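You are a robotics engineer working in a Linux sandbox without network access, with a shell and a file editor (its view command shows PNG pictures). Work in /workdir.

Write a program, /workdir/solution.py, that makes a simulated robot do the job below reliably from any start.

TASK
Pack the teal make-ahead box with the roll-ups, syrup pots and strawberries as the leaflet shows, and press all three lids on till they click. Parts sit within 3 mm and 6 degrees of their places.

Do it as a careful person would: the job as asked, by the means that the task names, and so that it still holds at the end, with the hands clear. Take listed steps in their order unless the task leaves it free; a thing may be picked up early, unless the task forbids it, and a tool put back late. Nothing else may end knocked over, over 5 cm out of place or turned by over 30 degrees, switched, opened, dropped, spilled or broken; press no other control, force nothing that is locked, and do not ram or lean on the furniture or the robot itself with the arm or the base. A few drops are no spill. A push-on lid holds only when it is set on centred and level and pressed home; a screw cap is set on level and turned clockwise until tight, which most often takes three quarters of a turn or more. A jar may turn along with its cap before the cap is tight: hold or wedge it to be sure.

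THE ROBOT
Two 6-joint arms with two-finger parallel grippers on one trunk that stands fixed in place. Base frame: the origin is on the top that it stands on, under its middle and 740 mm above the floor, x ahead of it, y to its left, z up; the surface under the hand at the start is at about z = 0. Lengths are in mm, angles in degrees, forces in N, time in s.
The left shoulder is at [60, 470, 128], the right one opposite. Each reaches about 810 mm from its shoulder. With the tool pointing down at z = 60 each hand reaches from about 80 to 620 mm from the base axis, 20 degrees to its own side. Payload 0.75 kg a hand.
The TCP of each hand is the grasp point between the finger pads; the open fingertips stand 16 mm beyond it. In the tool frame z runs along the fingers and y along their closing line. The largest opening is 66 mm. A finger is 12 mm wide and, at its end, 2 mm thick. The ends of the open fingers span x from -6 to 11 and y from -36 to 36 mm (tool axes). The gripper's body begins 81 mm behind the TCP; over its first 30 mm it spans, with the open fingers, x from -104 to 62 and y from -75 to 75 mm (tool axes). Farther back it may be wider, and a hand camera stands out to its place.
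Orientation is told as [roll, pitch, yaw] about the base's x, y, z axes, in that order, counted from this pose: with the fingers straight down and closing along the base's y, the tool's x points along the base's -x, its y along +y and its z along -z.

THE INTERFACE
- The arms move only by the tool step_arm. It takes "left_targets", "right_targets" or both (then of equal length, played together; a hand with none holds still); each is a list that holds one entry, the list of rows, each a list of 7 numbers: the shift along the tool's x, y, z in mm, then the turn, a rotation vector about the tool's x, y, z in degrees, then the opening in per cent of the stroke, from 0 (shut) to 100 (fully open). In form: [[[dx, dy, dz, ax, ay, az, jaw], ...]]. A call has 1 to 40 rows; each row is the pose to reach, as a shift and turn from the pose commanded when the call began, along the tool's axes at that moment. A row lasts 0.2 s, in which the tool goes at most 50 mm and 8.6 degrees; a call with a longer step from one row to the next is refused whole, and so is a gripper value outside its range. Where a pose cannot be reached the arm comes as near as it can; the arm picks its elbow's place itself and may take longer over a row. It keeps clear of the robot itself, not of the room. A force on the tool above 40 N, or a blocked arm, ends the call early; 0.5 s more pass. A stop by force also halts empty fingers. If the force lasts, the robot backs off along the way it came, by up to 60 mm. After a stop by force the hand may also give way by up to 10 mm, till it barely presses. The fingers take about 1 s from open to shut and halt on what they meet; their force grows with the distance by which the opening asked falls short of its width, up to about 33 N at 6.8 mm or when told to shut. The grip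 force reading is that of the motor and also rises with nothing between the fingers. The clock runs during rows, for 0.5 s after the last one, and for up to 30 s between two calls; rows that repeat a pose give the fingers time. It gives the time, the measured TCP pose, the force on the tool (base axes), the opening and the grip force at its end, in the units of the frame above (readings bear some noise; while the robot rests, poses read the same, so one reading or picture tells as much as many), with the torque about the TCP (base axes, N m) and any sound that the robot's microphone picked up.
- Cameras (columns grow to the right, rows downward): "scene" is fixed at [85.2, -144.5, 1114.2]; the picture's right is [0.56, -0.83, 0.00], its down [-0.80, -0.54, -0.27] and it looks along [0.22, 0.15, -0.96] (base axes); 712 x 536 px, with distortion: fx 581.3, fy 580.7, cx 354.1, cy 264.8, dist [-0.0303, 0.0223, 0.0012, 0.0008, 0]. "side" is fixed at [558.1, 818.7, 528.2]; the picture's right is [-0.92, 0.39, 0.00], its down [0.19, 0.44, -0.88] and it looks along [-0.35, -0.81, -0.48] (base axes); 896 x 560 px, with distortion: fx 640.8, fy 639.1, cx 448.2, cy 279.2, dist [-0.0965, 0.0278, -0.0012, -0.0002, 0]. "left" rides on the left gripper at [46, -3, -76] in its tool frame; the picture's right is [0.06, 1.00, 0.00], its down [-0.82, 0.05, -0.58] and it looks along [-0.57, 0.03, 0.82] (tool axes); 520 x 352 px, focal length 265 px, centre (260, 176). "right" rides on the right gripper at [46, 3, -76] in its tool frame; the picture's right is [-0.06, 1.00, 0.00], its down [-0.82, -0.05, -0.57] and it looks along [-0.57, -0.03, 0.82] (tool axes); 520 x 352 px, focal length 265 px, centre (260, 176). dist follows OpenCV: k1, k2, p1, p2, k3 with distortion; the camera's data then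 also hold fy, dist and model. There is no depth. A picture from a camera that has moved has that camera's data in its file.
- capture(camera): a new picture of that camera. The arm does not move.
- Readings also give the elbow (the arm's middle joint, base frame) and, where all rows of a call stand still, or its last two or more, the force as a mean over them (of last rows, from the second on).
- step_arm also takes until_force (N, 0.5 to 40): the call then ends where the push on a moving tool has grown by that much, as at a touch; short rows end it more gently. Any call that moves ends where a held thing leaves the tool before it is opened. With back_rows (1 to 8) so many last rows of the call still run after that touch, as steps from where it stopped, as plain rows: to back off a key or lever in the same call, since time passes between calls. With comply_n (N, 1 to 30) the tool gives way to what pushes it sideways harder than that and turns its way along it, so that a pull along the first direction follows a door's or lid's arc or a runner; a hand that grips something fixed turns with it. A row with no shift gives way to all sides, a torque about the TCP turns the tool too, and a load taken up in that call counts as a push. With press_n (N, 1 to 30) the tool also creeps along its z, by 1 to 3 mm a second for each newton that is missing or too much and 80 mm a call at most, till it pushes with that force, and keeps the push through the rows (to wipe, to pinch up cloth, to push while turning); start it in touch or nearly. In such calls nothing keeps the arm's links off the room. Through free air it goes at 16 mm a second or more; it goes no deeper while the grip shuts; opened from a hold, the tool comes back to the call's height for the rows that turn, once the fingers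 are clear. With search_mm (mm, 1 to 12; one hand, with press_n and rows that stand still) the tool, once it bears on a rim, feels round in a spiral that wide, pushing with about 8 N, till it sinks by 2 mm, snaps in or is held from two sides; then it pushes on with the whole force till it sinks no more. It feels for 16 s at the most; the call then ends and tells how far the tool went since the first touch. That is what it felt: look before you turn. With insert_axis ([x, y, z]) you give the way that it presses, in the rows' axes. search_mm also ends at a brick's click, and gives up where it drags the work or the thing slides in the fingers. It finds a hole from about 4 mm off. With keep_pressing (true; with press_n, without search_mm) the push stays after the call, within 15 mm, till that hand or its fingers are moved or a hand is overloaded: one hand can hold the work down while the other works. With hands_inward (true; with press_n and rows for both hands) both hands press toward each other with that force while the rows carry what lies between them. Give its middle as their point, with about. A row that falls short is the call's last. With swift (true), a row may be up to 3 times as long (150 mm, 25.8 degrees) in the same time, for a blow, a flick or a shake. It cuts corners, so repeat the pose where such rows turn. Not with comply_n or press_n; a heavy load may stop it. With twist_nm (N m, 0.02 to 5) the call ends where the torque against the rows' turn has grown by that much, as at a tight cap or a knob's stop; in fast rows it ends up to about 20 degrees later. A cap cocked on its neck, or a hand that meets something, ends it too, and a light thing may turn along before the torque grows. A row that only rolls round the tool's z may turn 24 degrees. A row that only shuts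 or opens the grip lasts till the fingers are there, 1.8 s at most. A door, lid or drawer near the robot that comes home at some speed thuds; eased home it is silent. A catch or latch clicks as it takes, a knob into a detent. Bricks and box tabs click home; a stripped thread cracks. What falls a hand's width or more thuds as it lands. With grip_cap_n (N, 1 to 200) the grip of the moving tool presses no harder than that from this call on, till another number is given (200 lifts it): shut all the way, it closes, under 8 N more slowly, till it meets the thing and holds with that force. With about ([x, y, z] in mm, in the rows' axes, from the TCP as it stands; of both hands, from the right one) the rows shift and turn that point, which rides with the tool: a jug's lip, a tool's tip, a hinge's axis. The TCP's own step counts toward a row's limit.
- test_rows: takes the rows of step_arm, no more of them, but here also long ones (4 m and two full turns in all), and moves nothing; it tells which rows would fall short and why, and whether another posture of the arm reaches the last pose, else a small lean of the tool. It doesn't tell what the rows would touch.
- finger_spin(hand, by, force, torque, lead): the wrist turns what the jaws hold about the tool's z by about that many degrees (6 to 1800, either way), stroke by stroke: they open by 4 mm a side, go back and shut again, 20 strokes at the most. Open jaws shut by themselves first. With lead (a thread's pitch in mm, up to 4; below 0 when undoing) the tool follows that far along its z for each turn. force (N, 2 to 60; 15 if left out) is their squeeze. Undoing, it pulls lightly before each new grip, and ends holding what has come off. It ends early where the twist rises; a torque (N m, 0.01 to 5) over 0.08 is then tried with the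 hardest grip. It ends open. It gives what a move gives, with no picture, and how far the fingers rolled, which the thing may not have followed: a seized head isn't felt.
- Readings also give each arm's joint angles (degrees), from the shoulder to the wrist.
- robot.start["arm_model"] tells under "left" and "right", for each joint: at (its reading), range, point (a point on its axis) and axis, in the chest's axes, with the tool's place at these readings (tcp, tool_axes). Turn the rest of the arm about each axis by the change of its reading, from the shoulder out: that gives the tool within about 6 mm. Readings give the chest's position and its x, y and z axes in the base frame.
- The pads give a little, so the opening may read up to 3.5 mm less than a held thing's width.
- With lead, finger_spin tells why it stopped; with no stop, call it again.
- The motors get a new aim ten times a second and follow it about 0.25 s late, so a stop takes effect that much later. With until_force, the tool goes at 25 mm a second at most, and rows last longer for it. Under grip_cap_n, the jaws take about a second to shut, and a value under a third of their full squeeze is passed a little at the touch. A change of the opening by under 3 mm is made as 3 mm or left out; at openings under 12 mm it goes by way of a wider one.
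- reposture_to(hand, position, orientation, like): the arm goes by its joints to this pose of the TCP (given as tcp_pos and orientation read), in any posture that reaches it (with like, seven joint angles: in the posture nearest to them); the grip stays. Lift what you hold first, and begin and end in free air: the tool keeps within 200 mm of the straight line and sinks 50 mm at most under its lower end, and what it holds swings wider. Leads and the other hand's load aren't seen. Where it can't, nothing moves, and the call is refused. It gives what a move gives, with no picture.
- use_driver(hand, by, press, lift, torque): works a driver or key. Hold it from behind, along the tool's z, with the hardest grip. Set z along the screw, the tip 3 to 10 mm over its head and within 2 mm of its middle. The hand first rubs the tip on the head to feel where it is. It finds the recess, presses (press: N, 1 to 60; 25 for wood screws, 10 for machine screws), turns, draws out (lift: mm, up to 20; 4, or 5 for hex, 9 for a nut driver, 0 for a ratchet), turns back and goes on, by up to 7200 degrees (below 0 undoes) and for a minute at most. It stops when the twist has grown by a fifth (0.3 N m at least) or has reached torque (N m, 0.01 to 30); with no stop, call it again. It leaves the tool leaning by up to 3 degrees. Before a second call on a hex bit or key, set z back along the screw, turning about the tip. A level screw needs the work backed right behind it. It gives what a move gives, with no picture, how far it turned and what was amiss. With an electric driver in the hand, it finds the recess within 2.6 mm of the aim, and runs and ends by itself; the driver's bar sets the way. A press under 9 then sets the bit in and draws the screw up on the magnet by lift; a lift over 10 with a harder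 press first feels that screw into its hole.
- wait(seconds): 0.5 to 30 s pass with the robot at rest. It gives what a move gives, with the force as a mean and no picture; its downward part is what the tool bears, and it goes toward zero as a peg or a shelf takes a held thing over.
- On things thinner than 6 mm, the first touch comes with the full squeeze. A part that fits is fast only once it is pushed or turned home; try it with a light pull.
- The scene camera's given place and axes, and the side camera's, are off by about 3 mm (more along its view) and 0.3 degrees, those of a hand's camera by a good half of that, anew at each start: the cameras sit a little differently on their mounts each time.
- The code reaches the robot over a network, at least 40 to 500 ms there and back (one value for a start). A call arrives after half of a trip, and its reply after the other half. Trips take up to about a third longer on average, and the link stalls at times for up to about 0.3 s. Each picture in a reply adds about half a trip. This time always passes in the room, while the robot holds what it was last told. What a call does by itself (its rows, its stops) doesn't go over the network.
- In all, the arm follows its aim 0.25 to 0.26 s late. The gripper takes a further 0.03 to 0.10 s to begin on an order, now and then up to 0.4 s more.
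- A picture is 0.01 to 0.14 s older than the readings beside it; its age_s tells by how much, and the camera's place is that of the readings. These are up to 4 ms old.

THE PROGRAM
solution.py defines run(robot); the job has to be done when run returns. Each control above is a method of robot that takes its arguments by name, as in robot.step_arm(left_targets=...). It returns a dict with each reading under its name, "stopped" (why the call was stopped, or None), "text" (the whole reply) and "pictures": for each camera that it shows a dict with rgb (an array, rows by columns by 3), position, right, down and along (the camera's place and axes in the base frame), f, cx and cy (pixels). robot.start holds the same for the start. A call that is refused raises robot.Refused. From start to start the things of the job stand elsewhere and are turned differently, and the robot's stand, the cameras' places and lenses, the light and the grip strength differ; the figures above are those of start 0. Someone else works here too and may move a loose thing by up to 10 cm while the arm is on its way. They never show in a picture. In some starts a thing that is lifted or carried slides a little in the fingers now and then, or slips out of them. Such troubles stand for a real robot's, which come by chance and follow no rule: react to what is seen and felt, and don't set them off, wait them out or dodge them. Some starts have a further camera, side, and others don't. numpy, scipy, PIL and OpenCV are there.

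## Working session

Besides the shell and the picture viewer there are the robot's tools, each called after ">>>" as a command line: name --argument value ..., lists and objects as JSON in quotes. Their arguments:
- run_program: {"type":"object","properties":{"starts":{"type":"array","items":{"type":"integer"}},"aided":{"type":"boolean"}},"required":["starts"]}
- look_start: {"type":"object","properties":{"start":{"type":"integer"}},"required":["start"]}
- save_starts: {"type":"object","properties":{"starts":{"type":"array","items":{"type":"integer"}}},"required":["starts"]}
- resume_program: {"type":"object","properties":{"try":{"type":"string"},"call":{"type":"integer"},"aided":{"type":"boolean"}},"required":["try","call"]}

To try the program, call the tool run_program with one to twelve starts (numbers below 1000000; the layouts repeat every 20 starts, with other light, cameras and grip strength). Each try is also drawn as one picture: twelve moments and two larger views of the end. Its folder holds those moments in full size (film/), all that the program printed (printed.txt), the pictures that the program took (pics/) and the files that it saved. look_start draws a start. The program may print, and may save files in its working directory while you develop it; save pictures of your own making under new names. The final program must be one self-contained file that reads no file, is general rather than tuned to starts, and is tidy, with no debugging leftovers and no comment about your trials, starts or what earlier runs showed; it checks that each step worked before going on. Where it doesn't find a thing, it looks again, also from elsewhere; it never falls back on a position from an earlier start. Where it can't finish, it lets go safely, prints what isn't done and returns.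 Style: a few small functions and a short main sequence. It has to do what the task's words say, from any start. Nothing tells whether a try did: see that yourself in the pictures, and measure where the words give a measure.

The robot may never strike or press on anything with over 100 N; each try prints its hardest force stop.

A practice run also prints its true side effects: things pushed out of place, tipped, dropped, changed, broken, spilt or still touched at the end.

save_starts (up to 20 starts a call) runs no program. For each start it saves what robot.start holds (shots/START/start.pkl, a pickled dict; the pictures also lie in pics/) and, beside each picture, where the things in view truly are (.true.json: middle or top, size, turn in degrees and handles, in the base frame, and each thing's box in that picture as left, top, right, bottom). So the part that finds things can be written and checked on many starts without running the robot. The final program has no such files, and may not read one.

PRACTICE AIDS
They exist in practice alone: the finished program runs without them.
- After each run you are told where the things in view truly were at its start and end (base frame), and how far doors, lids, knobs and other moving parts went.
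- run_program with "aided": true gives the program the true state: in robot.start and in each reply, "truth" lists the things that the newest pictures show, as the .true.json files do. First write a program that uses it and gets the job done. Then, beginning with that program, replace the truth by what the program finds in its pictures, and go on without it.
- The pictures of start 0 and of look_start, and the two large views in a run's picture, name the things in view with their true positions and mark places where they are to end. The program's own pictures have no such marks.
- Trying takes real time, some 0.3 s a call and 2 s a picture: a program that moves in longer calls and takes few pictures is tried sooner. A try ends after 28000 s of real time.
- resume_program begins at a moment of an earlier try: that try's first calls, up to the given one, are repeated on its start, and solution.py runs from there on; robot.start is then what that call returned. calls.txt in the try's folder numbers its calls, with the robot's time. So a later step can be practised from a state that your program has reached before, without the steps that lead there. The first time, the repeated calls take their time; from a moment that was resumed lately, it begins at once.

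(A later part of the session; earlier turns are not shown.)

```bash
cd /workdir && cat dev/src/g_job.py
```

```text
# ---------------------------------------------------------------- finding

STATIONS = [(x, y, 10) for x, n in ((120, 2), (260, 3), (400, 3)) for y in 150 * np.arange(-n, n + 1)]
VIEWS = [(40, 42, 290), (0, 55, 350), (-36, 55, 350), (-40, 42, 290)]     # swerve, slant and distance


def visit(room, arm, target, *view):
    """Points a hand's camera at a target as well as it can, the other hand being out of the way."""
    other, tool = room.other(arm), arm.overview(target, *view)
    if apart(other.pose, tool) < 280:
        other.park()
    arm.jaw = STROKE
    if arm.strain(tool) < 1.3:
        with suppress(Setback):
            arm.travel(tool)


def spot(room, thing, target, swerves=(0,)):
    """Looks for a thing round a point, with the free hand that gets there best and as much broadside on as it can."""
    arm = min(room.free_arms(), key=lambda arm: arm.strain(arm.overview(target)))
    slants = [abs(wrap(heading(arm.overview(target, swerve)) - heading(thing.place()), 180)) for swerve in swerves]
    visit(room, arm, target, swerves[np.argmax(slants)])
    return room.look(arm.side, thing)[thing]


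def whereabouts(room, thing):
    """Points at which to seek a lost thing: its last place, those that the scene camera hints at, the whole table."""
    last = (*thing.place()[:2, 3], 10)
    if thing.place()[2, 3] > -50:
        yield last
    for arm in room.arms.values():
        arm.park()
    hints = [sighting.place for sighting in room.sightings(room.capture("scene"), thing)[:3]]
    thing.hunches = thing.hunches[:1] + hints
    yield from (hint[:3, 3] for hint in hints)
    yield from sorted(STATIONS, key=lambda station: norm(np.subtract(station, last)))


def confirm(room, thing):
    """Seeks a thing that has just been sighted afresh from another side, till two looks agree or it is gone."""
    for swerves in ((40, -40), (15, -15), (40, -40)):
        first = thing.place()
        thing.hunches = [] if thing.perched else [first]
        thing.lose()
        if not spot(room, thing, first[:3, 3], swerves) or apart(first, thing.place()) < 40:
            return


def find(room, thing):
    """Seeks a thing if it is lost."""
    for arm in room.arms.values():
        load = room.load(arm)
        if load and not thing.known and not room.look(room.other(arm).side, thing)[thing] and load.kind is LID:
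            put_back(room, arm)
    targets = whereabouts(room, thing)
    while not thing.known:
        target = next(targets, None)
        if target is None:
            raise Stuck(f"the {thing.kind.name} is nowhere to be seen")
        if spot(room, thing, target):
            confirm(room, thing)


def calibrate(room, arm):
    """Looks at the box from several sides, till each of them agrees with the others."""
    agreed = 0
    for view in VIEWS * 3:
        find(room, room.box)
        visit(room, arm, carried(room.box.place(), (0, 0, 30)), *view)
        agreed = agreed + 1 if room.calibrate_arm(arm) else 1
        if agreed == len(VIEWS):
            return


def check_find(room, thing):
    """Has a find from above borne out from near by, and a plate also broadside on, which shows where it ends."""
    if thing.known and thing.kind.plate:
        thing.loosen(variances(10, 0, 0, 0, 0, 0))
    if thing.known and (thing.rough or thing.kind.plate):
        if not spot(room, thing, thing.place()[:3, 3], (50, -50) if thing.kind.plate else (0,)):
            thing.lose()


def survey(room):
    """Finds the things from above, calibrates the arms, and checks each find."""
    for arm in room.arms.values():
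        arm.park()
        room.calibrate_mount(arm.side)
    room.look("scene", *room.things)
    for arm in room.arms.values():
        calibrate(room, arm)
        visit(room, arm, room.box.place()[:3, 3] + np.multiply(SHOULDERS[arm.side], (0, 0.65, 0)))
        room.look(arm.side)
        arm.park()
    for thing in room.things:
        if thing.kind is not TRAY:
            check_find(room, thing)
            find(room, thing)


# ---------------------------------------------------------------- planning

CLEAR = 80                # at this height the fingertips pass over everything
CARRY = 100               # how high the underside of a carried thing is


@dataclass(eq=False)
class Seat:
    """Where a part belongs, on the part in the seat base or else on the table."""

    kind: Kind
    base: object
    pose: np.ndarray
    meet: float           # from this far above it, the part may touch something
    drop: float = -1      # this far above it, the part is let go
    shy: float = 0        # how much higher than elsewhere the fingers take it here
    cant: tuple = (0, 0)  # how far it is let go tilted about x and y, against the side to which it is apt to roll
    widest: float = STROKE  # how far the fingers may open as they let it go
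    play: float = 3       # how far it may lie off sideways
    stress: tuple = (1, 1)  # how much a miss along x and along y counts
    snaps: bool = False
    thing: Thing = None
    lead: tuple = (0, 0)  # how far it is aimed off, against the misses so far
    tries: int = 0
    done: bool = False

    def leeway(self):
        """Half of the way from a loose base to its own place."""
        loose = self.base and self.base.drop > 0
        return (self.base.place() - self.base.thing.place())[:2, 3] / 2 if loose else np.zeros(2)

    def place(self):
        """Its pose in the room; where its base lies off its own place, it meets that halfway."""
        if not self.base:
            return self.pose
        return level(*self.leeway()) @ upright(self.base.thing.place(), 0) @ self.pose

    def bases(self):
        return [*self.base.bases(), self.base.thing] if self.base else []

    def jostle(self):
        """Allows for what it stands on having been nudged."""
        for base in self.bases():
            base.loosen(base.kind.doubt(0.8, 0, 0))

    def goal(self, turn=0, height=0):
        """The pose in which the part is held here."""
        return self.place() @ level(*self.lead, height, turn) @ pose(turn=(*self.cant, 0))

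    def tool(self, turn, height=0):
        return self.goal(turn, height) @ inv(self.thing.pose)

    def offset(self):
        """How far the part is off: sideways, upward at its highest end, and in angle."""
        kind, T = self.kind, inv(self.place()) @ self.thing.place()
        cosine = max(min(level(yaw=turn)[:3, k] @ T[:3, k] for k in kind.axes) for turn in kind.turns)
        ends = kind.shape.bounds[-1, :2] * (1, 2 in kind.axes)
        angle = np.degrees(np.arccos(min(cosine, 1)))
        aside = abs(T[:2, 3]) + abs(self.leeway() @ self.place()[:2, :2])
        return np.array([norm(aside * self.stress), T[2, 3] + abs(T[2, :2]) @ ends, angle])

    def aim_off(self):
        """Makes up for a small miss the next time."""
        miss = (inv(self.place()) @ self.thing.place())[:2, 3] * np.minimum(self.stress, 1) ** 2
        if norm(miss) < 4:
            self.lead = np.clip(self.lead - 0.6 * miss, -2, 2)

    def filled(self, margin=0):
        limits = np.add((self.play, 3.5, 4.5), np.multiply((0.15, 0, 0.3), self.tries)) + margin
        return (self.offset() < limits).all() and not self.thing.rolled()

    def nearly_filled(self):
        return self.drop > 0 and (self.offset() < (15, 4, 35)).all()

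    def upset(self):
        """Whether the empty box has been moved well away, or a part is gone or, lying loose, has been nudged."""
        if not self.base:
            return self.done and not self.thing.bears() and not self.filled(15)
        return self.done and not (self.thing.known and (self.drop < 0 or self.filled(0.35)))


def free_spot(room):
    """The place for the box, clear of other things, where both hands reach it best."""
    slab = Shape([BOX.shape.bounds], 8)
    spots = [level(x, y, 0, -90) for x, y in product(range(175, 330, 5), range(-65, 130, 5))]
    spots.sort(key=lambda spot: apart(spot, level(195, 5)))
    return next((spot for spot in spots if room.gaps(slab, spot, room.box).min() > 12), upright(room.box.place(), 0))


def elbow_room(room, thing, tool, jaw):
    """How near the hand comes to the neighbours of a thing."""
    return room.gaps(hand_shape(round(jaw)), tool, thing).min()


def jaw_for(room, thing, tool):
    """The widest opening round a thing that its neighbours allow."""
    jaws = np.minimum(thing.kind.girth(inv(thing.place()) @ tool) + np.array([16, 12, 9, 6, 4]), STROKE)
    crowding = np.array([np.maximum(2 - room.gaps(hand_shape(round(jaw)), tool, thing), 0).sum() for jaw in jaws])
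    return jaws[np.argmax(crowding <= crowding.min() + 0.3)]


def awkwardness(room, arm, thing, tool, girth):
    strain = max(arm.strain(tool), arm.strain(raised(tool, CARRY)))
    if strain > 1.3:
        return 10 * strain
    gaps = np.array([elbow_room(room, thing, tool, girth + more) for more in (-2, 7)])
    return strain ** 4 + (np.maximum(5 - gaps, 0) ** 2).sum() / 60


def swerve_cost(arm, A, B):
    """A small cost for how far the wrist rolls between two tool poses."""
    return abs(joint_angles(arm.side, A)[5] - joint_angles(arm.side, B)[5]) / 1500


def options(room, thing, goal, fishing):
    """The cost of each arm and grip for taking a part from where it is to a goal."""
    for arm, grip in product(room.free_arms(), thing.kind.grips(fishing)):
        grips, girth = [level(yaw=turn) @ grip for turn in thing.kind.turns], thing.kind.girth(grip)
        ends = [(awkwardness(room, arm, thing, goal @ grip, girth), goal @ grip) for grip in grips]
        ends = sorted(ends, key=lambda end: end[0])[:4]
        for grip in grips:
            tool = upright(thing.place()) @ grip
            cost = min(cost + swerve_cost(arm, tool, end) for cost, end in ends)
            cost += awkwardness(room, arm, thing, tool, girth)
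            cost += apart(tool, arm.pose) / 2000 + swerve_cost(arm, arm.pose, tool) / 2
            cost += 0.3 * sum(norm(twist(inv(tool) @ failed) * (3, 3, 3, 1, 1, 1)) < 20 for failed in thing.tried)
            off_centre = thing.kind.soft and abs(carried(grip, PAD)[0]) > 5
            yield cost + 0.2 * norm(grip[:2, 2]) + 0.15 * off_centre, arm, grip


def plan(room, seat):
    """The best arm and grip, and whether they take the part to its seat or only out of the box, to start afresh."""
    thing = seat.thing
    plans = [] if thing.rolled() else [(*option, True) for option in options(room, thing, seat.goal(), False)]
    if thing.rolled() or thing.parent and thing.origin is not None and seat.offset()[0] > 4:
        plans += [(cost + 2, *way, False) for cost, *way in options(room, thing, thing.origin @ inv(thing.keel), True)]
    return min(plans, key=lambda option: option[0])[1:]


# ---------------------------------------------------------------- handling

def backed(tool, height):
    """The tool drawn back along its axis till its tips are at least this high."""
    return tool @ pose((0, 0, max(0, height - carried(tool, PAD)[2]) / tool[2, 2]))


def above(thing, grip, height):
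    """The pose of the open hand that looks at a thing on its way to a grip."""
    return backed(upright(thing.place()) @ grip, height) @ pose((thing.kind.peek, 0, 0))


def watch(room, arm, seat, busy=None):
    """Posts a hand where it sees a seat from the side; parks it if it holds something or would be in the way."""
    target, out = (*seat.place()[:2, 3], 50), np.sign(SHOULDERS[arm.side][1])
    post = min((arm.viewpoint(target, -yaw * out, 55, 350) for yaw in (110, 118, 126)),
               key=lambda tool: max(arm.strain(tool), 1.1))
    if room.load(arm) or arm.strain(post) > 1.3 or busy is not None and apart(post, busy) < 150:
        arm.park()
    elif norm(arm.miss(post)) > 25:
        arm.jaw = STROKE
        arm.travel(post)


def inspect(room, arm, seat, verdict=None):
    """Measures a part at its seat with the hand over it and with the other one.

    Tells whether the part is seen, plainly missing (False) or neither, counting in an earlier verdict.
    """
    part, bases = seat.thing, seat.bases()
    near = room.look(arm.side, *bases, part)
    far = room.look(room.other(arm).side, *bases, *[part] * (part.held() or not near.get(part)))
    verdict = either(verdict, near.get(part), far.get(part))
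    if part.held():
        feel(arm, part)
        verdict = either(verdict, room.measure(room.shots[arm.side], part))
        if verdict is False or part.pose[2, 2] > -0.82:
            give_up_hold(room, arm)
    hidden = part.kind is LID and room.box.covers(part.place())
    insist(room.box, hidden or either(near.get(room.box), far.get(room.box)) is not False)
    return verdict


def either(*verdicts):
    return max((verdict for verdict in verdicts if verdict is not None), default=None)


def insist(thing, there):
    if not there:
        thing.lose()
        raise Setback(f"the {thing.kind.name} is not where it was")


def feel(arm, thing):
    if not thing.kind.fills(arm.opening):
        raise Setback(f"the {thing.kind.name} is not between the fingers")


def approach(room, arm, seat, grip):
    """Brings the open hand over a part and measures it, from high and from low."""
    thing = seat.thing
    thing.tried.append(upright(thing.place()) @ grip)
    hover = backed(thing.tried[-1], thing.span_z()[1] + 85)
    watch(room, room.other(arm), seat, hover)
    arm.jaw = STROKE
    arm.travel(min(hover @ pose((35, 0, 0)), hover, key=lambda tool: max(arm.strain(tool), 0.9)))
    verdict = room.look(arm.side, *thing.ancestors(), thing)[thing]
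    insist(thing, verdict or thing.parent)
    arm.move(above(thing, grip, max(CLEAR, thing.span_z()[1] + 18)))
    if thing.parent:
        insist(thing, inspect(room, arm, seat, verdict) is not False)
    else:
        insist(thing, room.look(arm.side, thing)[thing])


def grasp(room, arm, thing, grip):
    """Closes the hand on the thing below it."""
    kind, tool = thing.kind, upright(thing.place()) @ grip
    arm.set_jaw(jaw_for(room, thing, tool))
    arm.move(above(thing, grip, thing.span_z()[1] + 5), pace=8, until_force=15)
    insist(thing, room.look(arm.side, thing)[thing] is not False)
    if kind is BERRY:
        room.note_seeds(arm.side, thing)
    tool = upright(thing.place()) @ grip
    arm.move(tool, pace=5, touch=True, until_force=15)
    if norm(arm.miss(tool)) > 4.5:
        raise Setback(f"the fingers do not get round the {kind.name}")
    arm.set_jaw(0, grip_cap_n=kind.squeeze)
    insist(thing, kind.fills(arm.opening))
    if thing.origin is None or not thing.parent:
        thing.origin = upright(thing.place())
    thing.hold(arm, grip)


def pick_up(room, arm, thing, grip):
    grasp(room, arm, thing, grip)
    arm.move(raised(arm.pose, 25), pace=6, touch=True)
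    feel(arm, thing)
    room.look(arm.side, thing)


def wiggle(arm, goal, radius):
    """Circles the tips round a goal, by the wrist alone."""
    angles = np.arange(1, 13) * np.pi / 5
    sizes = np.degrees(radius / 240) * np.r_[0.5, np.ones(9), 0.5, 0]
    turns = sizes[:, None] * np.c_[np.sin(angles), np.cos(angles), 2 * np.sin(1.5 * angles)]
    arm.move(*[goal @ pose((0, 0, -WRIST)) @ pose(turn=turn) @ pose((0, 0, WRIST)) for turn in turns], touch=True)


def carry(room, arm, seat):
    """Brings the part in a hand just over its seat; gives the turn in which it will go in."""
    thing = seat.thing
    turn = min(seat.kind.turns, key=lambda turn: awkwardness(room, arm, thing, seat.tool(turn), seat.kind.width)
               + swerve_cost(arm, arm.pose, seat.tool(turn)))
    top = CARRY - seat.pose[2, 3] - seat.kind.bottom
    arm.move(raised(arm.pose, max(0, CARRY - thing.span_z()[0])), pace=10, touch=True)
    aside = [220 * np.sign(SHOULDERS[arm.side][1])] * (seat.kind is LID)    # the lid will hide the box
    for y in [*aside, 0]:
        arm.move(level(y=y) @ seat.tool(turn, top), pace=15)
        watch(room, room.other(arm), seat)
        inspect(room, arm, seat)
    thing.hunches = [seat.place() @ level(yaw=turn)]
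    for height in (seat.meet + 14, seat.meet + 4):
        arm.move(seat.tool(turn, min(height, top)), pace=6)
    inspect(room, arm, seat)
    return turn


def lower(room, arm, seat, turn, height):
    """Takes the part in a hand down to a height over its seat, wiggling it if it catches."""
    for radius in (0, 1, 1.8, 2.6, 3.4):
        goal = seat.tool(turn, height)
        if apart(goal, arm.within_reach(goal)) > 5:
            give_up_hold(room, arm)
        if radius:
            wiggle(arm, goal, radius)
        else:
            arm.move(goal, pace=3, touch=True)
        arm.steer(goal)
        if height > seat.meet:
            return
        if radius or height > seat.meet - 6.5 or height == seat.drop > 0:
            seat.jostle()
            inspect(room, arm, seat)
        if not seat.base or seat.offset()[1] < max(height, 1.5) + 1.5 + 1.5 * seat.tries:
            return
    raise Setback(f"the {seat.kind.name} does not go in")


def insert(room, arm, seat):
    """Takes the part in a hand to its seat and lowers it in, in steps too short to push hard."""
    seat.tries = min(seat.tries + 1, 4)
    turn = carry(room, arm, seat)
    for height in [seat.meet + 2, *np.arange(seat.meet - 5.5, seat.drop + 1, -7), seat.drop]:
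        lower(room, arm, seat, turn, height)
        if seat.drop < 0 and height < seat.meet and seat.offset()[0] > seat.play + 0.5 + 0.5 * seat.tries:
            raise Setback(f"the {seat.kind.name} goes in beside its slot")
    if seat.drop > 0:
        arm.settle(seat.tool(turn, seat.drop))
    leave(room, arm, seat)


def open_up(arm, jaw):
    """Opens the fingers and lifts them a little; gives the pose in which they opened.

    If they wedge themselves between ribs, they shut again and open a little higher up.
    """
    jaw = max(jaw, arm.opening + 3.2)
    arm.set_jaw(jaw)
    low = arm.pose
    arm.move(low @ pose((0, 0, -13)), pace=4, touch=True)
    if arm.opening < arm.jaw - 1.2:
        arm.move(low, pace=3, touch=True)
        arm.set_jaw(0)
        arm.move(raised(low, 5), pace=3, touch=True)
        arm.set_jaw(jaw)
    return low


def let_go(room, arm, thing, z, base=None, widest=STROKE):
    """Opens the fingers round a thing, which settles at about the height z, and draws them back."""
    place = open_up(arm, min(jaw_for(room, thing, arm.pose), widest)) @ thing.pose
    doubt = BOX.doubt(3, 0.3, 0.15) if thing is room.box else thing.kind.doubt(1.2, 0.8, 0.8)
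    thing.rest(upright(place, z), doubt, base)
    arm.move(backed(arm.pose, max(CLEAR, thing.span_z()[1] + 18)), pace=8, touch=True)
    if thing.kind is BERRY:
        room.check_seeds(arm.side, thing)


def leave(room, arm, seat):
    let_go(room, arm, seat.thing, seat.pose[2, 3], seat.base and seat.base.thing, seat.widest)
    seat.jostle()


def shift(room, arm, seat, grip):
    """Moves a part that lies loose in its seat to its place."""
    if seat.tries > 1:
        seat.aim_off()
    seat.tries = min(seat.tries + 1, 4)
    grasp(room, arm, seat.thing, raised(grip, seat.shy))
    turn = min(seat.kind.turns, key=lambda turn: abs(wrap(heading(seat.tool(turn)) - heading(arm.pose))))
    arm.move(raised(arm.pose, 3.5), seat.tool(turn, 3.5), pace=2, touch=True)
    seat.jostle()
    inspect(room, arm, seat)
    arm.settle(seat.tool(turn, min(seat.drop, 3)))
    leave(room, arm, seat)


def put_back(room, arm):
    """Sets what a hand holds down where it lay outside the box."""
    thing = room.load(arm)
    tool, height = thing.origin @ inv(thing.pose), arm.pose[2, 3] + CARRY - thing.span_z()[0]
    arm.travel(raised(tool, 25), height, pace=10, touch=True)
    arm.move(tool, pace=5, touch=True)
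    let_go(room, arm, thing, thing.origin[2, 3])


def give_up_hold(room, arm):
    """Puts back a part that has tipped in the fingers, so that it can be taken afresh."""
    name = room.load(arm).kind.name
    put_back(room, arm)
    raise Setback(f"the {name} has tipped in the fingers")


def press(room, arm, seat):
    """Presses on the middle of a lid with the shut fingers, harder and harder till it clicks."""
    lid = seat.thing
    tools = [level(*carried(lid.place(), (0, 0, lid.kind.top)), yaw) @ DOWN @ pose(-np.array(PAD)) for yaw in ROUND]
    tool = min(tools, key=lambda tool: max(arm.strain(tool), 0.7) + swerve_cost(arm, arm.pose, tool)
               - elbow_room(room, lid, tool, 8) / 50)
    arm.set_jaw(8, grip_cap_n=200)
    arm.move(backed(tool, lid.span_z()[1] + 40))
    if arm.opening > 11:
        raise Setback("the fingers do not shut")
    arm.move(raised(tool, 4), pace=6)
    arm.move(raised(tool, -3), pace=3, touch=True)
    for force in (20, 26, 30):
        if not arm.clicked:
            arm.send([arm.aim] * 25, press_n=force)
    arm.draw_back(80)
    seat.jostle()
    return arm.clicked


def recover(room):
    """After a setback: notes what has left the fingers, and draws low hands back."""
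    for arm in [*room.arms.values()] * 2:
        thing = room.load(arm)
        with suppress(Setback):
            if thing and thing.kind.fills(arm.opening):
                arm.set_jaw(0)
            if thing and not thing.kind.fills(arm.opening):
                thing.lose()
            if carried(arm.pose, PAD)[2] < CLEAR + 15:
                if arm.jaw == 0 and not room.load(arm):
                    open_up(arm, arm.opening + 9)
                arm.draw_back(70)


def attempt(room, seat):
    """Takes the next step toward filling a seat."""
    thing = seat.thing
    find(room, thing)
    if thing.held():
        return insert(room, thing.parent, seat)
    arm, grip, direct = plan(room, seat)
    approach(room, arm, seat, grip)
    if seat.filled():
        seat.done = not seat.snaps or room.clicked()
        if seat.done or press(room, arm, seat):
            return
        arm, grip, direct = plan(room, seat)
        approach(room, arm, seat, grip)
    if direct and seat.nearly_filled():
        return shift(room, arm, seat, grip)
    pick_up(room, arm, thing, grip)
    return insert(room, arm, seat) if direct else put_back(room, arm)


def fill(room, seat, taken):
    """Gets a part that isn't taken into a seat, trying again after setbacks."""
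    spare = [thing for thing in room.things if thing.kind is seat.kind and thing not in taken]
    seat.thing = seat.thing or min(spare, key=lambda thing: (not thing.known, apart(thing.place(), seat.place())))
    seat.done = False
    for arm in room.arms.values():
        arm.clicked = False
    for _ in range(14):
        try:
            find(room, room.box)
            if seat.base and seat.base.upset():
                fill(room, seat.base, taken)
            attempt(room, seat)
        except Setback as trouble:
            print("Setback:", trouble)
            recover(room)
        if seat.done:
            seat.thing.tried, seat.lead = [], (0, 0)
            return
    raise Stuck(f"the {seat.kind.name} could not be put in place")


# ---------------------------------------------------------------- the job

def leaflet():
    """The seats in the leaflet's order."""
    box = Seat(BOX, None, level(), 10, play=15)
    rack = Seat(RACK, box, level(-54.5, 0.3, 4.3), 51.7, drop=2.5, shy=2.5, play=0.85, stress=(0.65, 1.1),
                lead=(0.6, 0))
    pots = [Seat(POT, box, level(83, y, 4.4), 6.6) for y in (47, -47)]
    return [box, Seat(LONG, box, level(8, 0, 4, 90), 38.5, play=2, stress=(0.5, 1)),
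            Seat(SHORT, box, level(61.1, 0, 4), 38.5, play=2, stress=(0.5, 1)), rack,
            *[Seat(ROLL, rack, level(0, y, 20.5), 9, drop=3, shy=3, play=1.8, stress=(1, 0.5)) for y in CRADLES],
            *pots, *[Seat(CAP, pot, level(z=30.8), 6.2, snaps=True) for pot in pots],
            *[Seat(BERRY, box, level(36.1, y, 4, 90), 9, drop=5.4, shy=6, cant=(11, 0), widest=44.2, play=2,
                   lead=(-0.2, 0.6)) for y in (47, -47)],
            Seat(LID, box, level(z=49), 7, play=6, snaps=True)]


def review(room, seats):
    """Measures what lies in the box once more, with each hand from above."""
    parts, verdicts = [seat for seat in seats if seat.base and seat.done], []
    for arm in room.arms.values():
        visit(room, arm, carried(room.box.place(), (0, 0, 30)), 0, 20, 240)
        verdicts.append(room.look(arm.side, room.box, *[seat.thing for seat in parts if seat.drop > 0]))
    for seat in parts:
        if seat.kind is not POT and either(*[seen.get(seat.thing) for seen in verdicts]) is False:
            seat.thing.lose()


def finish(room):
    """Sets down whatever is still held, and parks the hands."""
    for arm in room.arms.values():
        try:
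            if room.load(arm):
                put_back(room, arm)
            arm.park()
        except Setback as trouble:
            print("Setback:", trouble)


def run(robot):
    room, seats = Room(robot), leaflet()
    try:
        survey(room)
        seats[0].pose = free_spot(room)
        for seat in seats:
            if seat.kind is LID:
                review(room, seats)
            for due in chain(filter(Seat.upset, seats), [seat]):
                fill(room, due, [other.thing for other in seats])
    except (Setback, Stuck) as trouble:
        print("Stopped:", trouble)
    finish(room)
    undone = [seat.kind.name for seat in seats if not seat.done]
    print("Not done: " + ", ".join(undone) if undone else "The box is packed and its three lids have clicked.")
```

```bash
cd /workdir && cat dev/src/c_parts.py dev/src/e_arm.py
```

```text
# ---------------------------------------------------------------- the parts
# A part's origin is the middle of its underside, a roll-up's is on its axis.
# The box's x points to its pot end.

SIGNS = (-1, 1)
TRAY_FLOOR = 4.3
CRADLES = (64.15, -64.15, 26.1, -26.1)    # where the roll-ups lie across the rack
BERRY_AXIS = level(-0.95, -0.3, 14.2, -9.3) @ pose(turn=(0, 24.2, 0))    # x points to the tip
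BERRY_RESTS = [np.eye(4)] + [BERRY_AXIS @ pose((x, 0, 0), turn) @ inv(BERRY_AXIS) for x, turn in     # its flat sides
                             [(-0.7, (-8, -16, -4)), (-0.7, (-21, -20, -4)), (0, (26, 0, 0)), (0, (41, -3, 0))]]


def box_solids():
    solids = wall(rounded(114.8, 93, 6.8, [(-3.2, 0), (0, 3.2), (0, 55.2), (-0.8, 56), (-2.2, 56),
                                           (-3, 55.2), (-3, 0.5)]))
    ring = wall(rounded(21.65, 21.65, 21.65, [(0, 1), (0, 10.9), (-2.15, 10.9), (-2.15, 1)], 4))
    for s in SIGNS:
        solids += [block((17, 58), (s * y - 1.43, s * y + 1.43), (1, 13)) for y in (20.55, 73.55)]
        solids += [block((56.6, 59.4), (s * 19.4, s * 74.7), (1, 13.01))]
        solids += [block((8.1 + k * 2.6, 8.1 + k * 5.45), (s * 83.3, s * 91), (1, 42.5)) for k in SIGNS]
        solids += [block((106, 113), (s * 2.6, s * 5.45), (1, 42.5))]
        solids += [piece + (83.2, s * 47, 0) for piece in ring]
    return solids + [block((-112.3, 112.3), (-90.5, 90.5), (0.6, 3))]


def divider_solids(half, ribs):
    plate = np.r_[block((4.7 - half, half - 4.7), (-2, 2), [0]), block((-half, half), (-2, 2), (4.7, 46))]
    return [plate] + [block((s * 2.6, s * 5.5), (-6, 6), (0.2, 38.5)) for s in SIGNS if ribs]


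def rack_solids():
    solids = [block((-54, 54), (-86, 86), (0, 3)), block((-29.8, 29.8), (-1.8, 1.8), (1, 40))]
    for s in SIGNS:
        for k in SIGNS:
            solids += [block((s * 50.9, s * 53.9), (k * 12, k * 79), (1, 12))]
            solids += [block((s * 31.2, s * 36.9), (k * y - 1.85, k * y + 1.85), (1, 15))
                       for y in (10.5, 41.65, 48.6, 79.7)]
    return solids


def roll_solids():
    profile = [(10.7, -47.6), (12.8, -44.8), (12.8, 44.8), (10.7, 47.6)]
    return [lathe(profile)[:, [2, 0, 1]]]


def pot_solids():
    collar = rounded(21.4, 21.4, 21.4, [(0, 26.5), (0, 33), (-1.9, 33), (-1.9, 26.5)], 6)
    return [lathe([(18.3, 0), (19.4, 26.6)])] + wall(collar)


def berry_solids():
    profile = [(7.4, -18.5), (11.1, -17.5), (15.1, -12), (16.6, -5), (15.4, 2), (13.2, 9), (9.7, 16),
               (5.6, 22), (1.5, 23.6)]
    return [carried(BERRY_AXIS, lathe(profile, 24)[:, [2, 0, 1]])]


def handle_solids():
    return [np.vstack(rounded(34.8, 7.8, 2, [(0, 12), (0, 25.3), (-1.7, 27)], 2))]


def tray_solids():
    rim = [(-1, 0), (0, 3), (0, 9.5), (-1, 10.5), (-2.5, 10.5), (-3.5, 9.5), (-4, 0.2)]
    return wall(rounded(160, 155, 14, rim)) + [np.vstack(rounded(158, 153, 12, [(0, 0.1), (0, TRAY_FLOOR)]))]


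def both_fingers(finger, opening):
    return [(np.array(finger) + (0, opening / 2, 0)) * (1, s, 1) for s in SIGNS]


PAD = (3, 0, 16)          # the middle of the fingertips, in the tool's frame
FINGER_OUTLINE = [(8.75, 0, 16), (-1.5, 0, 16), (23.2, 36.7, -60), (-29.85, 7.9, -62)]
FINGER = np.r_[block((-1.5, 8.75), (0, 1.5), [16]), block((-18, 18), (1, 18.5), [-24]),
               block((-28, 29), (2.5, 26), [-48]), block((-22, 22), (3, 26), [-78])]
HAND = [block((-22, 22), (-75, 75), (-105, -78.5)), block((-35, 25), (-30, 30), (-240, -100)),
        block((-104, -30), (-32, 32), (-150, -101))]
CAMERA = block((30, 70), (-24, 24), (-100, -62))
HAND_SKIN = Shape(HAND + [CAMERA], 25).points


@lru_cache
def hand_shape(opening):
    """The hand with the space between its fingers, in which nothing else may stand."""
    fingers = both_fingers(FINGER, opening)
    between = np.minimum(0.98 * np.vstack(fingers), (np.inf, np.inf, 8))
    return Shape([*fingers, between, *HAND, CAMERA], 5)


def contrast(more, less, gain):
    """A tint that tells how much the colour channels 'more' outweigh the channels 'less'."""
    def tint(colours):
        a, b = colours[..., more].mean(-1), colours[..., less].mean(-1)
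        return gain * (a - b) / (a + b + 20)
    return tint


def teal(colours):
    return np.clip(contrast([1, 2], [0], 5)(colours), -0.1, 1)


def white(colours):
    return np.log(colours.min(-1) + 20)


def bright(colours):
    return 2 * white(colours)


def golden(colours):
    red, green, blue = np.moveaxis(colours, -1, 0)
    hue = (green - blue) / (abs(red - blue) + 3) + 0.3 * blue / (red + 5)
    return np.clip(np.minimum(WARM(colours), 7.5 * (hue - 0.45)), -0.3, 2)


def yellow(colours):
    red, green, blue = np.moveaxis(colours, -1, 0)
    return np.clip(4 * np.minimum(2 * green - red - blue, red - blue) / latitude(green - 20), -0.1, 2.5)


def black(colours):
    return np.clip((110 - colours.max(-1)) / 50, 0, 1)


WARM, COOL, RED = contrast([0], [2], 2.5), contrast([2], [0], 4), contrast([0], [1], 2.5)
TEAL_RANGE = ((160, 200), (0.36, 2), (20, 999))
WHITE_RANGE = ((-99, 999), (-1, 0.36), (105, 999))
ROUND, HALVES = range(0, 360, 15), (0, 180)
SLANTS = list(product((0, -12, 12, -24, 24), (0, -12, 12)))


@dataclass(eq=False)
class Kind:
    """A kind of thing: how it looks, and how it is held."""

    name: str
    count: int
    solids: list
    tints: list               # functions of colour, one of which falls across its silhouette
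    colours: list             # bounds of hue, saturation and value
    coloured: int = 1         # so many of the first solids show those colours
    rim: float = 0            # the radius of a round rim by which it is told sooner than by colour
    clear: tuple = ()         # further solids, which are milky and show no sure outline
    turns: tuple = HALVES     # the turns about z that leave it the same
    twins: tuple = (0,)       # the turns at which it looks much alike
    plate: bool = False       # it is a thin white plate, which any long bright edge resembles
    holds: tuple = ()         # x, y, z where the fingers may close on it, and the yaw of their closing line from y
    past: float = 0           # how far the fingertips go past that point
    peek: float = 0           # how far back the open hand has to stay for its camera to see the near end
    width: float = 0          # between the fingers
    taper: float = 0          # how much narrower it is where they close across its x
    squeeze: float = 200      # N
    leans: tuple = ((0, 0),)  # how the tool may lean sideways and backward
    catches: tuple = ()       # further holds, good only for fishing it out of a corner
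    soft: bool = False        # it flattens in the grip
    vague: float = 0          # the share by which its size may seem to differ
    swing: tuple = (0.3, 2.5, 0.3)  # how far it is apt to turn between the fingers, in the tool's axes
    axes: tuple = (0, 2)      # those of its axes whose direction can be seen

    def __post_init__(self):
        self.shape = Shape(self.solids)
        self.body = Shape([*self.solids, *self.clear]) if self.clear else self.shape
        self.bottom, self.top = self.body.bounds[[0, -1], 2]

    def doubt(self, shift, rise, tilt):
        """A covariance of its pose, with a yaw that moves its ends about as far as the shift."""
        yaw = 0 if self.turns is ROUND else np.degrees(0.8 * shift / abs(self.shape.bounds[:, :2]).max())
        return variances(shift, shift, rise, tilt, tilt, yaw + 0.1)

    def grips(self, fishing):
        """The poses in which the tool can hold it, apart from those that its symmetry gives."""
        holds, leans = (self.catches, SLANTS) if fishing else (self.holds, self.leans)
        spins, tips = HALVES if len(self.turns) == 1 else [0], pose((-PAD[0], 0, self.past - PAD[2]))
        return [level(*hold) @ level(yaw=spin) @ pose(turn=(*lean, 0)) @ DOWN @ tips
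                for hold, spin, lean in product(holds, spins, leans)]

    def girth(self, grip):
        """Its width between the fingers in this grip."""
        return self.width - self.taper * (1 - grip[0, 1] ** 2)

    def encloses(self, other, T):
        """Whether the middle of another kind of thing at T lies within its bounds."""
        middle, bounds = carried(T, other.shape.bounds.mean(0)), self.body.bounds
        return (abs(middle - bounds.mean(0)) < np.ptp(bounds, axis=0) / 2 + 2).all()

    def fills(self, opening):
        """Whether fingers that have shut to this opening hold it."""
        return max(1.5, self.width - self.taper - 10.5) < opening < self.width + 3


TRAY = Kind("tray", 2, tray_solids(), [COOL], [((-99, 999), (-1, 0.35), (35, 999))], coloured=16, twins=(0, 90))
BOX = Kind("box", 1, box_solids(), [teal], [TEAL_RANGE], coloured=16, turns=(0,), twins=HALVES, vague=0.006,
           holds=[(-113.3, 0, 42, 90), (-14, 91.5, 42), (-14, -91.5, 42)], past=12, width=3, swing=(3, 3, 1))
LID = Kind("box lid", 1, handle_solids(), [teal], [TEAL_RANGE],
           clear=[block((-118.5, 118.5), (-96.5, 96.5), (0, 12))],
           holds=[(0, 0, 21)], past=4, width=15.6, leans=[(0, 0), (0, -14), (0, 14)])
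RACK = Kind("rack", 1, rack_solids(), [WARM], [((17, 31), (0.5, 2), (90, 999))],
            holds=[(0, 0, 30)], past=10, width=3.6)
LONG = Kind("long divider", 1, divider_solids(88.5, True), [white], [WHITE_RANGE], plate=True,
            holds=[(0, 0, 32)], past=6, width=12, leans=[(0, 0), (0, -20), (0, 20)])
SHORT = Kind("short divider", 1, divider_solids(50, False), [white], [WHITE_RANGE], plate=True,
             holds=[(0, 0, 37)], past=10, width=4, leans=[(0, 0), (0, -20), (0, 20)])
ROLL = Kind("roll-up", 4, roll_solids(), [golden], [((27, 40), (0.56, 2), (40, 999))], axes=(0,),
            holds=[(0, 0, 0), (-9, 0, 1.5), (9, 0, 1.5)], past=5, peek=13, width=25.6, squeeze=1.5, soft=True,
            vague=0.015, leans=[(lean, 0) for lean in (0, -11, 11, -17, 17)])
CAP = Kind("pot lid", 2, [lathe([(24.1, 0), (24.1, 10.5)])], [yellow], [((39, 62), (0.52, 2), (60, 999))],
           turns=ROUND, axes=(2,), holds=[(0, 0, 6)], past=3.5, width=48, squeeze=8,
           leans=[(0, 0), (0, 12), (0, 24)])
BERRY = Kind("strawberry", 2, berry_solids(), [RED], [((-15, 12), (0.5, 2), (30, 999))],
             turns=(0,), twins=range(0, 360, 30), axes=(0,),
             holds=[(0, 0, 11.2, 90)], past=6.5, width=43, taper=10, squeeze=5, swing=(1, 0, 1), vague=0.025,
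             leans=list(product((0, -3.5, 3.5), (0, -10, 10))),
             catches=[(0, 0, 16, 90), *[(-4, 0, 17.5, yaw) for yaw in range(-60, 61, 20)]])
POT = Kind("syrup pot", 2, pot_solids(), [contrast([0], [1], 5), bright],
           [((8, 29), (0.25, 2), (40, 999)), WHITE_RANGE],     # glare may turn the syrup white
           rim=20, turns=ROUND, axes=(2,), holds=[(0, 0, 29.5)], past=7, width=42, squeeze=8,
           leans=[(0, 0), (0, -12)])
KINDS = [TRAY, BOX, LID, RACK, ROLL, CAP, BERRY, LONG, SHORT, POT]


# ---------------------------------------------------------------- the arms

SHOULDERS = {"left": (60, 470, 128), "right": (60, -470, 128)}
JOINTS = [((0, 0, 0), 2), ((0, 0, 0), 1), ((59.55, 0, 300), 1),
          ((0, 0, 200), 2), ((0, 0, 100), 1), ((0, 0, 104.8), 2)]
MASSES = [(0.8, (0, 0, 0)), (0.8, (20, 0, 210)), (0.32, (0, 0, 105)),
          (0.41, (0, 0, 50)), (0.12, (0, 0, 45)), (0.8, (10, 0, 0))]
SAG = np.array([0, 0.14, 0.13, 0.4, 0.4, 0])    # degrees for each N m
WRIST = 199.8             # from the wrist's middle to the TCP
REACH = 604               # from the shoulder to the wrist's middle
ELBOW = 33                # how far the elbow may swing out beyond the shoulder, where a wall may stand
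STROKE = 66
ARM_DOUBT = variances(1.5, 1.5, 1.5, 3, 2, 2.5, 0.05, 0.08, 0.2, 2, 1.5, 1.8)


class Setback(Exception):
    """A step went wrong and may be tried again."""


class Stuck(Exception):
    """The job cannot go on."""


def joint_frames(side, angles):
    """The frames of the six joints, and last that of the tool."""
    frames = [pose(SHOULDERS[side])]
    for angle, (offset, axis) in zip(angles, JOINTS):
        frames.append(frames[-1] @ pose(offset, np.eye(3)[axis] * angle))
    return frames[1:] + [frames[-1] @ pose((0, 0, 95))]


def wrist_of(side, tool):
    return tool[:3, 3] - WRIST * tool[:3, 2] - SHOULDERS[side]


def elbow_swing(wrist):
    """About how far the elbow swings outward when the wrist is at x + iy from the shoulder."""
    return (300 - abs(wrist)) * abs(wrist.imag) / abs(wrist)


def joint_angles(side, tool):
    wrist = wrist_of(side, tool)
    upper, fore, crank = np.hypot(59.55, 300), 300, np.arctan2(59.55, 300)
    bend = np.arccos(np.clip((wrist @ wrist - upper ** 2 - fore ** 2) / (2 * upper * fore), -1, 1))
    waist = np.arctan2(wrist[1], wrist[0])
    shoulder = (np.arctan2(norm(wrist[:2]), wrist[2]) - crank
                - np.arctan2(fore * np.sin(bend), upper + fore * np.cos(bend)))
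    forearm = Rotation.from_euler("ZY", [waist, shoulder + bend + crank]).as_matrix()
    hand = Rotation.from_matrix(forearm.T @ tool[:3, :3]).as_euler("ZYZ")
    return np.degrees([waist, shoulder, bend + crank, *hand])


def gravity_torques(frames):
    centres = np.array([carried(frame, centre) for frame, (_, centre) in zip(frames, MASSES)])
    weights = np.outer([mass for mass, _ in MASSES], (0, 0, -9.81e-3))
    return np.array([frames[j][:3, axis] @ np.cross(centres[j:] - frames[j][:3, 3], weights[j:]).sum(0)
                     for j, (_, axis) in enumerate(JOINTS)])


class Arm(Link):
    """An arm whose link is its tool's true pose.

    Its errors are six joint offsets, three joints' sag under gravity and its base's shift.
    It commands each joint ahead of its goal by what friction will hold back.
    """

    def __init__(self, robot, side, belief):
        self.robot, self.side = robot, side
        self.errors = np.r_[np.zeros(6), -0.06, -0.08, -0.2, np.zeros(3)]
        super().__init__(belief, None, ARM_DOUBT)
        self.read(robot.start)
        self.mount = inv(self.read_pose) @ View(robot.start["pictures"][side]).told_pose
        self.aim, self.jaw, self.clicked = self.read_pose, STROKE, False
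        self.way = np.zeros(6)                      # how each joint turned last, from -1 to 1
        self.friction = np.array([0.1, 0.25, 0.42, 0.16, 0.22, 0.18])
        self.lag_doubt = np.array([variances(1, s) for s in (0.04, 0.25, 0.15, 0.05, 0.06, 0.05)])

    def read(self, reply):
        turn = Rotation.from_euler("xyz", reply[self.side + "_orientation"], degrees=True)
        self.opening = reply[self.side + "_opening"]
        self.take_reading(pose(reply[self.side + "_tcp_pos"], turn.as_rotvec(degrees=True)) @ DOWN)

    def take_reading(self, tool):
        self.read_pose, self.angles = tool, joint_angles(self.side, tool)
        self.torques = gravity_torques(joint_frames(self.side, self.angles))
        self.correct(0)

    def bias(self, torques):
        return self.errors[:6] + np.r_[0, self.errors[6:9], 0, 0] * torques

    def correct(self, step):
        self.errors = self.errors + step
        self.frames = joint_frames(self.side, self.angles + self.bias(self.torques))
        self.pose = pose(self.errors[9:]) @ self.frames[-1]

    def own_slopes(self):
        back = inv(self.frames[-1])
        turns = np.array([adjoint(back @ frame)[:, 3 + axis]
                          for frame, (_, axis) in zip(self.frames, JOINTS)]).T
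        return np.c_[turns, (turns * self.torques)[:, 1:4], adjoint(back)[:, :3]]

    def readings_for(self, tool):
        """The joint readings at which the tool truly has this pose, and the torques there."""
        angles = joint_angles(self.side, pose(-self.errors[9:]) @ tool)
        torques = gravity_torques(joint_frames(self.side, angles))
        return angles - self.bias(torques), torques

    def strain(self, tool):
        """Grows as a pose comes nearer to the arm's limits, the trunk or a side wall; 1 is too near."""
        angles = self.readings_for(tool)[0]
        frames, shoulder = joint_frames(self.side, angles), SHOULDERS[self.side]
        knuckles = carried(frames[-1], block((-28, 28), (-58, 58), [-50]))
        limits = [(norm(wrist_of(self.side, tool)) - 400) / 200,
                  (170 - norm((knuckles - shoulder)[:, :2], axis=1).min()) / 66,
                  (105 - norm(carried(tool, HAND_SKIN)[:, :2], axis=1).min()) / 50,
                  (abs(frames[2][1, 3]) - abs(shoulder[1])) / ELBOW,
                  (abs(angles[0]) - 60) / 60, (angles[4] - 60) / 62, abs(angles[3]) / 150, abs(angles[5]) / 168]
        return norm(np.maximum(limits, 0), 12)

    def within_reach(self, tool):
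        wrist = wrist_of(self.side, tool)
        return pose(wrist * min(0, REACH / norm(wrist) - 1)) @ tool

    def lead(self, torques):
        return self.way * (self.friction + [0, 0.07 * abs(torques[1]), 0, 0, 0, 0]) - SAG * torques

    def learn_lag(self, travel):
        """After a free move: corrects the friction and what the robot is taken to aim at."""
        aimed = joint_angles(self.side, self.aim)
        for j, miss in enumerate(aimed - self.angles - self.lead(self.torques)):
            doubt, slopes = self.lag_doubt[j], np.array([1, self.way[j]])
            doubt[0, 0] += 0.12 ** 2 + (0.12 * min(travel / 200, 1)) ** 2 + 25 * (abs(miss) > 1.2)
            gain = doubt @ slopes / (slopes @ doubt @ slopes + 0.2 ** 2)
            doubt -= np.outer(gain, slopes @ doubt)
            aimed[j] -= gain[0] * miss
            self.friction[j] += gain[1] * miss
        self.aim = joint_frames(self.side, aimed)[-1]

    def route(self, goals, pace):
        """Tool poses through the goals, with the wrist swinging round the shoulder and rolling the way it can."""
        here, poses = self.pose, []
        for goal in goals:
            spin = wrap(heading(goal) - heading(here))
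            a, b = joint_angles(self.side, here), joint_angles(self.side, goal)
            spin += 360 * np.round(((b[0] - b[5]) - (a[0] - a[5]) - spin) / 360)
            lean = twist(inv(level(yaw=spin) @ here) @ goal)[3:]
            shift = goal[:3, 3] - here[:3, 3]
            first, last = (complex(*wrist_of(self.side, T)[:2]) for T in (here, goal))
            n = int(max(norm(shift) / pace, (abs(spin) + norm(lean)) / 6)) + 1
            for part in np.arange(1, n + 1) / n:
                between = level(yaw=spin * part) @ here @ pose(turn=lean * part)
                between[2, 3] = here[2, 3] + shift[2] * part
                wrist = first ** (1 - part) * last ** part
                while elbow_swing(wrist) > max(ELBOW, elbow_swing(first), elbow_swing(last)) + 1:
                    wrist *= 1.01
                between[:2, 3] += (wrist.real, wrist.imag) - wrist_of(self.side, between)[:2]
                poses.append(between)
            here = goal
        return poses

    def send(self, aims, **options):
        """Commands these poses one after the other, in as many calls as it takes."""
        steps, aims = [], [self.within_reach(aim) for aim in aims]
        for last, aim in zip([self.aim] + aims, aims):
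            step = twist(inv(last) @ aim)
            n = int(max(norm(step[:3]) / 48, norm(step[3:]) / 8.3)) + 1
            steps += [nudged(last, step * k / n) for k in range(1, n + 1)]
        for k in range(0, len(steps), 40):
            rows = [[*twist(inv(self.aim) @ aim).tolist(), 100 * self.jaw / STROKE] for aim in steps[k:k + 40]]
            try:
                reply = self.robot.step_arm(**{self.side + "_targets": [rows]}, **options)
            except self.robot.Refused as reason:
                raise Setback(reason) from reason
            self.read(reply)
            heard = str(reply.get("heard"))
            self.clicked = "pop" not in heard and (self.clicked or "snap" in heard or "click" in heard)
            self.aim = self.read_pose if reply["stopped"] else steps[k:k + 40][-1]
            if reply["stopped"]:
                self.lag_doubt[:, 0, 0] += 1
                raise Setback(reply["stopped"])

    def move(self, *goals, pace=30, touch=False, **options):
        """Takes the tool through these true poses; with touch, it may be held up on the way."""
        start, last, aims = self.pose, self.angles, []
        for tool in self.route(goals, pace):
            angles, torques = self.readings_for(tool)
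            self.way, last = np.clip(self.way + (angles - last) / 0.1, -1, 1), angles
            aims.append(joint_frames(self.side, angles + self.lead(torques))[-1])
        self.send(aims + aims[-1:], **options)
        travel = norm(twist(inv(start) @ self.pose) * (1, 1, 1, 2, 2, 2))
        self.loosen(variances(*[0.02] * 6, 0, 0, 0, 0.1, 0.1, 0.1) * travel / 100)
        if not touch:
            self.learn_lag(travel)

    def miss(self, goal):
        return self.pose[:3, 3] - goal[:3, 3]

    def steer(self, goal):
        """After a move in touch: makes up for a sideways miss in the moves to come."""
        self.aim = pose(0.7 * np.clip(self.miss(goal), -4, 4) * (1, 1, 0)) @ self.aim

    def settle(self, goal):
        """Creeps through free air to within a millimetre of a pose."""
        for _ in range(3):
            if norm(self.miss(goal) * (1, 1, 0.5)) > 1:
                self.move(goal, pace=3)

    def travel(self, goal, height=100, **options):
        """Goes to a pose, crossing the table no lower than this height."""
        z = max(height, min(self.pose[2, 3], goal[2, 3]))
        self.move(*[raised(T, z - T[2, 3]) for T in (self.pose, goal) if T[2, 3] < z - 3], goal, **options)
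        if norm(self.miss(goal)) > 6:
            self.move(goal, **options)
        if norm(self.miss(goal)) > 10:
            raise Setback(f"the {self.side} hand falls short")

    def draw_back(self, distance):
        """Backs out of a contact along the tool's axis, and finds out what the robot then aims at."""
        self.send([self.aim @ pose((0, 0, -distance * part / 6)) for part in (1, 2, 3, 4, 5, 6, 6)])
        self.way[1:3] = -1
        self.learn_lag(300)

    def set_jaw(self, jaw, **options):
        self.jaw = float(np.clip(jaw, 0, STROKE))
        self.send([self.aim] * 2, **options)

    def viewpoint(self, target, yaw, slant, distance):
        """The tool pose whose camera looks at a point along the heading yaw, slant off the plumb line."""
        camera = level(*target, yaw) @ pose(turn=(0, -slant, 0)) @ pose((0, 0, distance))
        return camera @ pose(turn=(0, 23, 0)) @ DOWN @ pose(-self.mount[:3, 3])

    def overview(self, target, swerve=0, slant=30, distance=320):
        """An easy viewpoint on a point, about this far round from the line from the shoulder, and off side walls."""
        x, y, _ = np.subtract(target, SHOULDERS[self.side])
        yaws = np.degrees(np.arctan2(y, x)) + swerve + np.array([0, -30, 30, -70, 70, -110, 110, -145, 145])
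        tools = [self.viewpoint(target, yaw, tilt, distance) for tilt in (slant, max(slant, 50)) for yaw in yaws]
        costs = [max(self.strain(tool), 0.8) + (abs(carried(tool, HAND_SKIN)[:, 1]).max() > 575) for tool in tools]
        return tools[np.argmin(costs + np.repeat((0, 0.25), len(yaws)))]

    def park(self):
        out = np.sign(SHOULDERS[self.side][1])
        self.travel(level(250, 490 * out, 250, -50 * out) @ DOWN)
```

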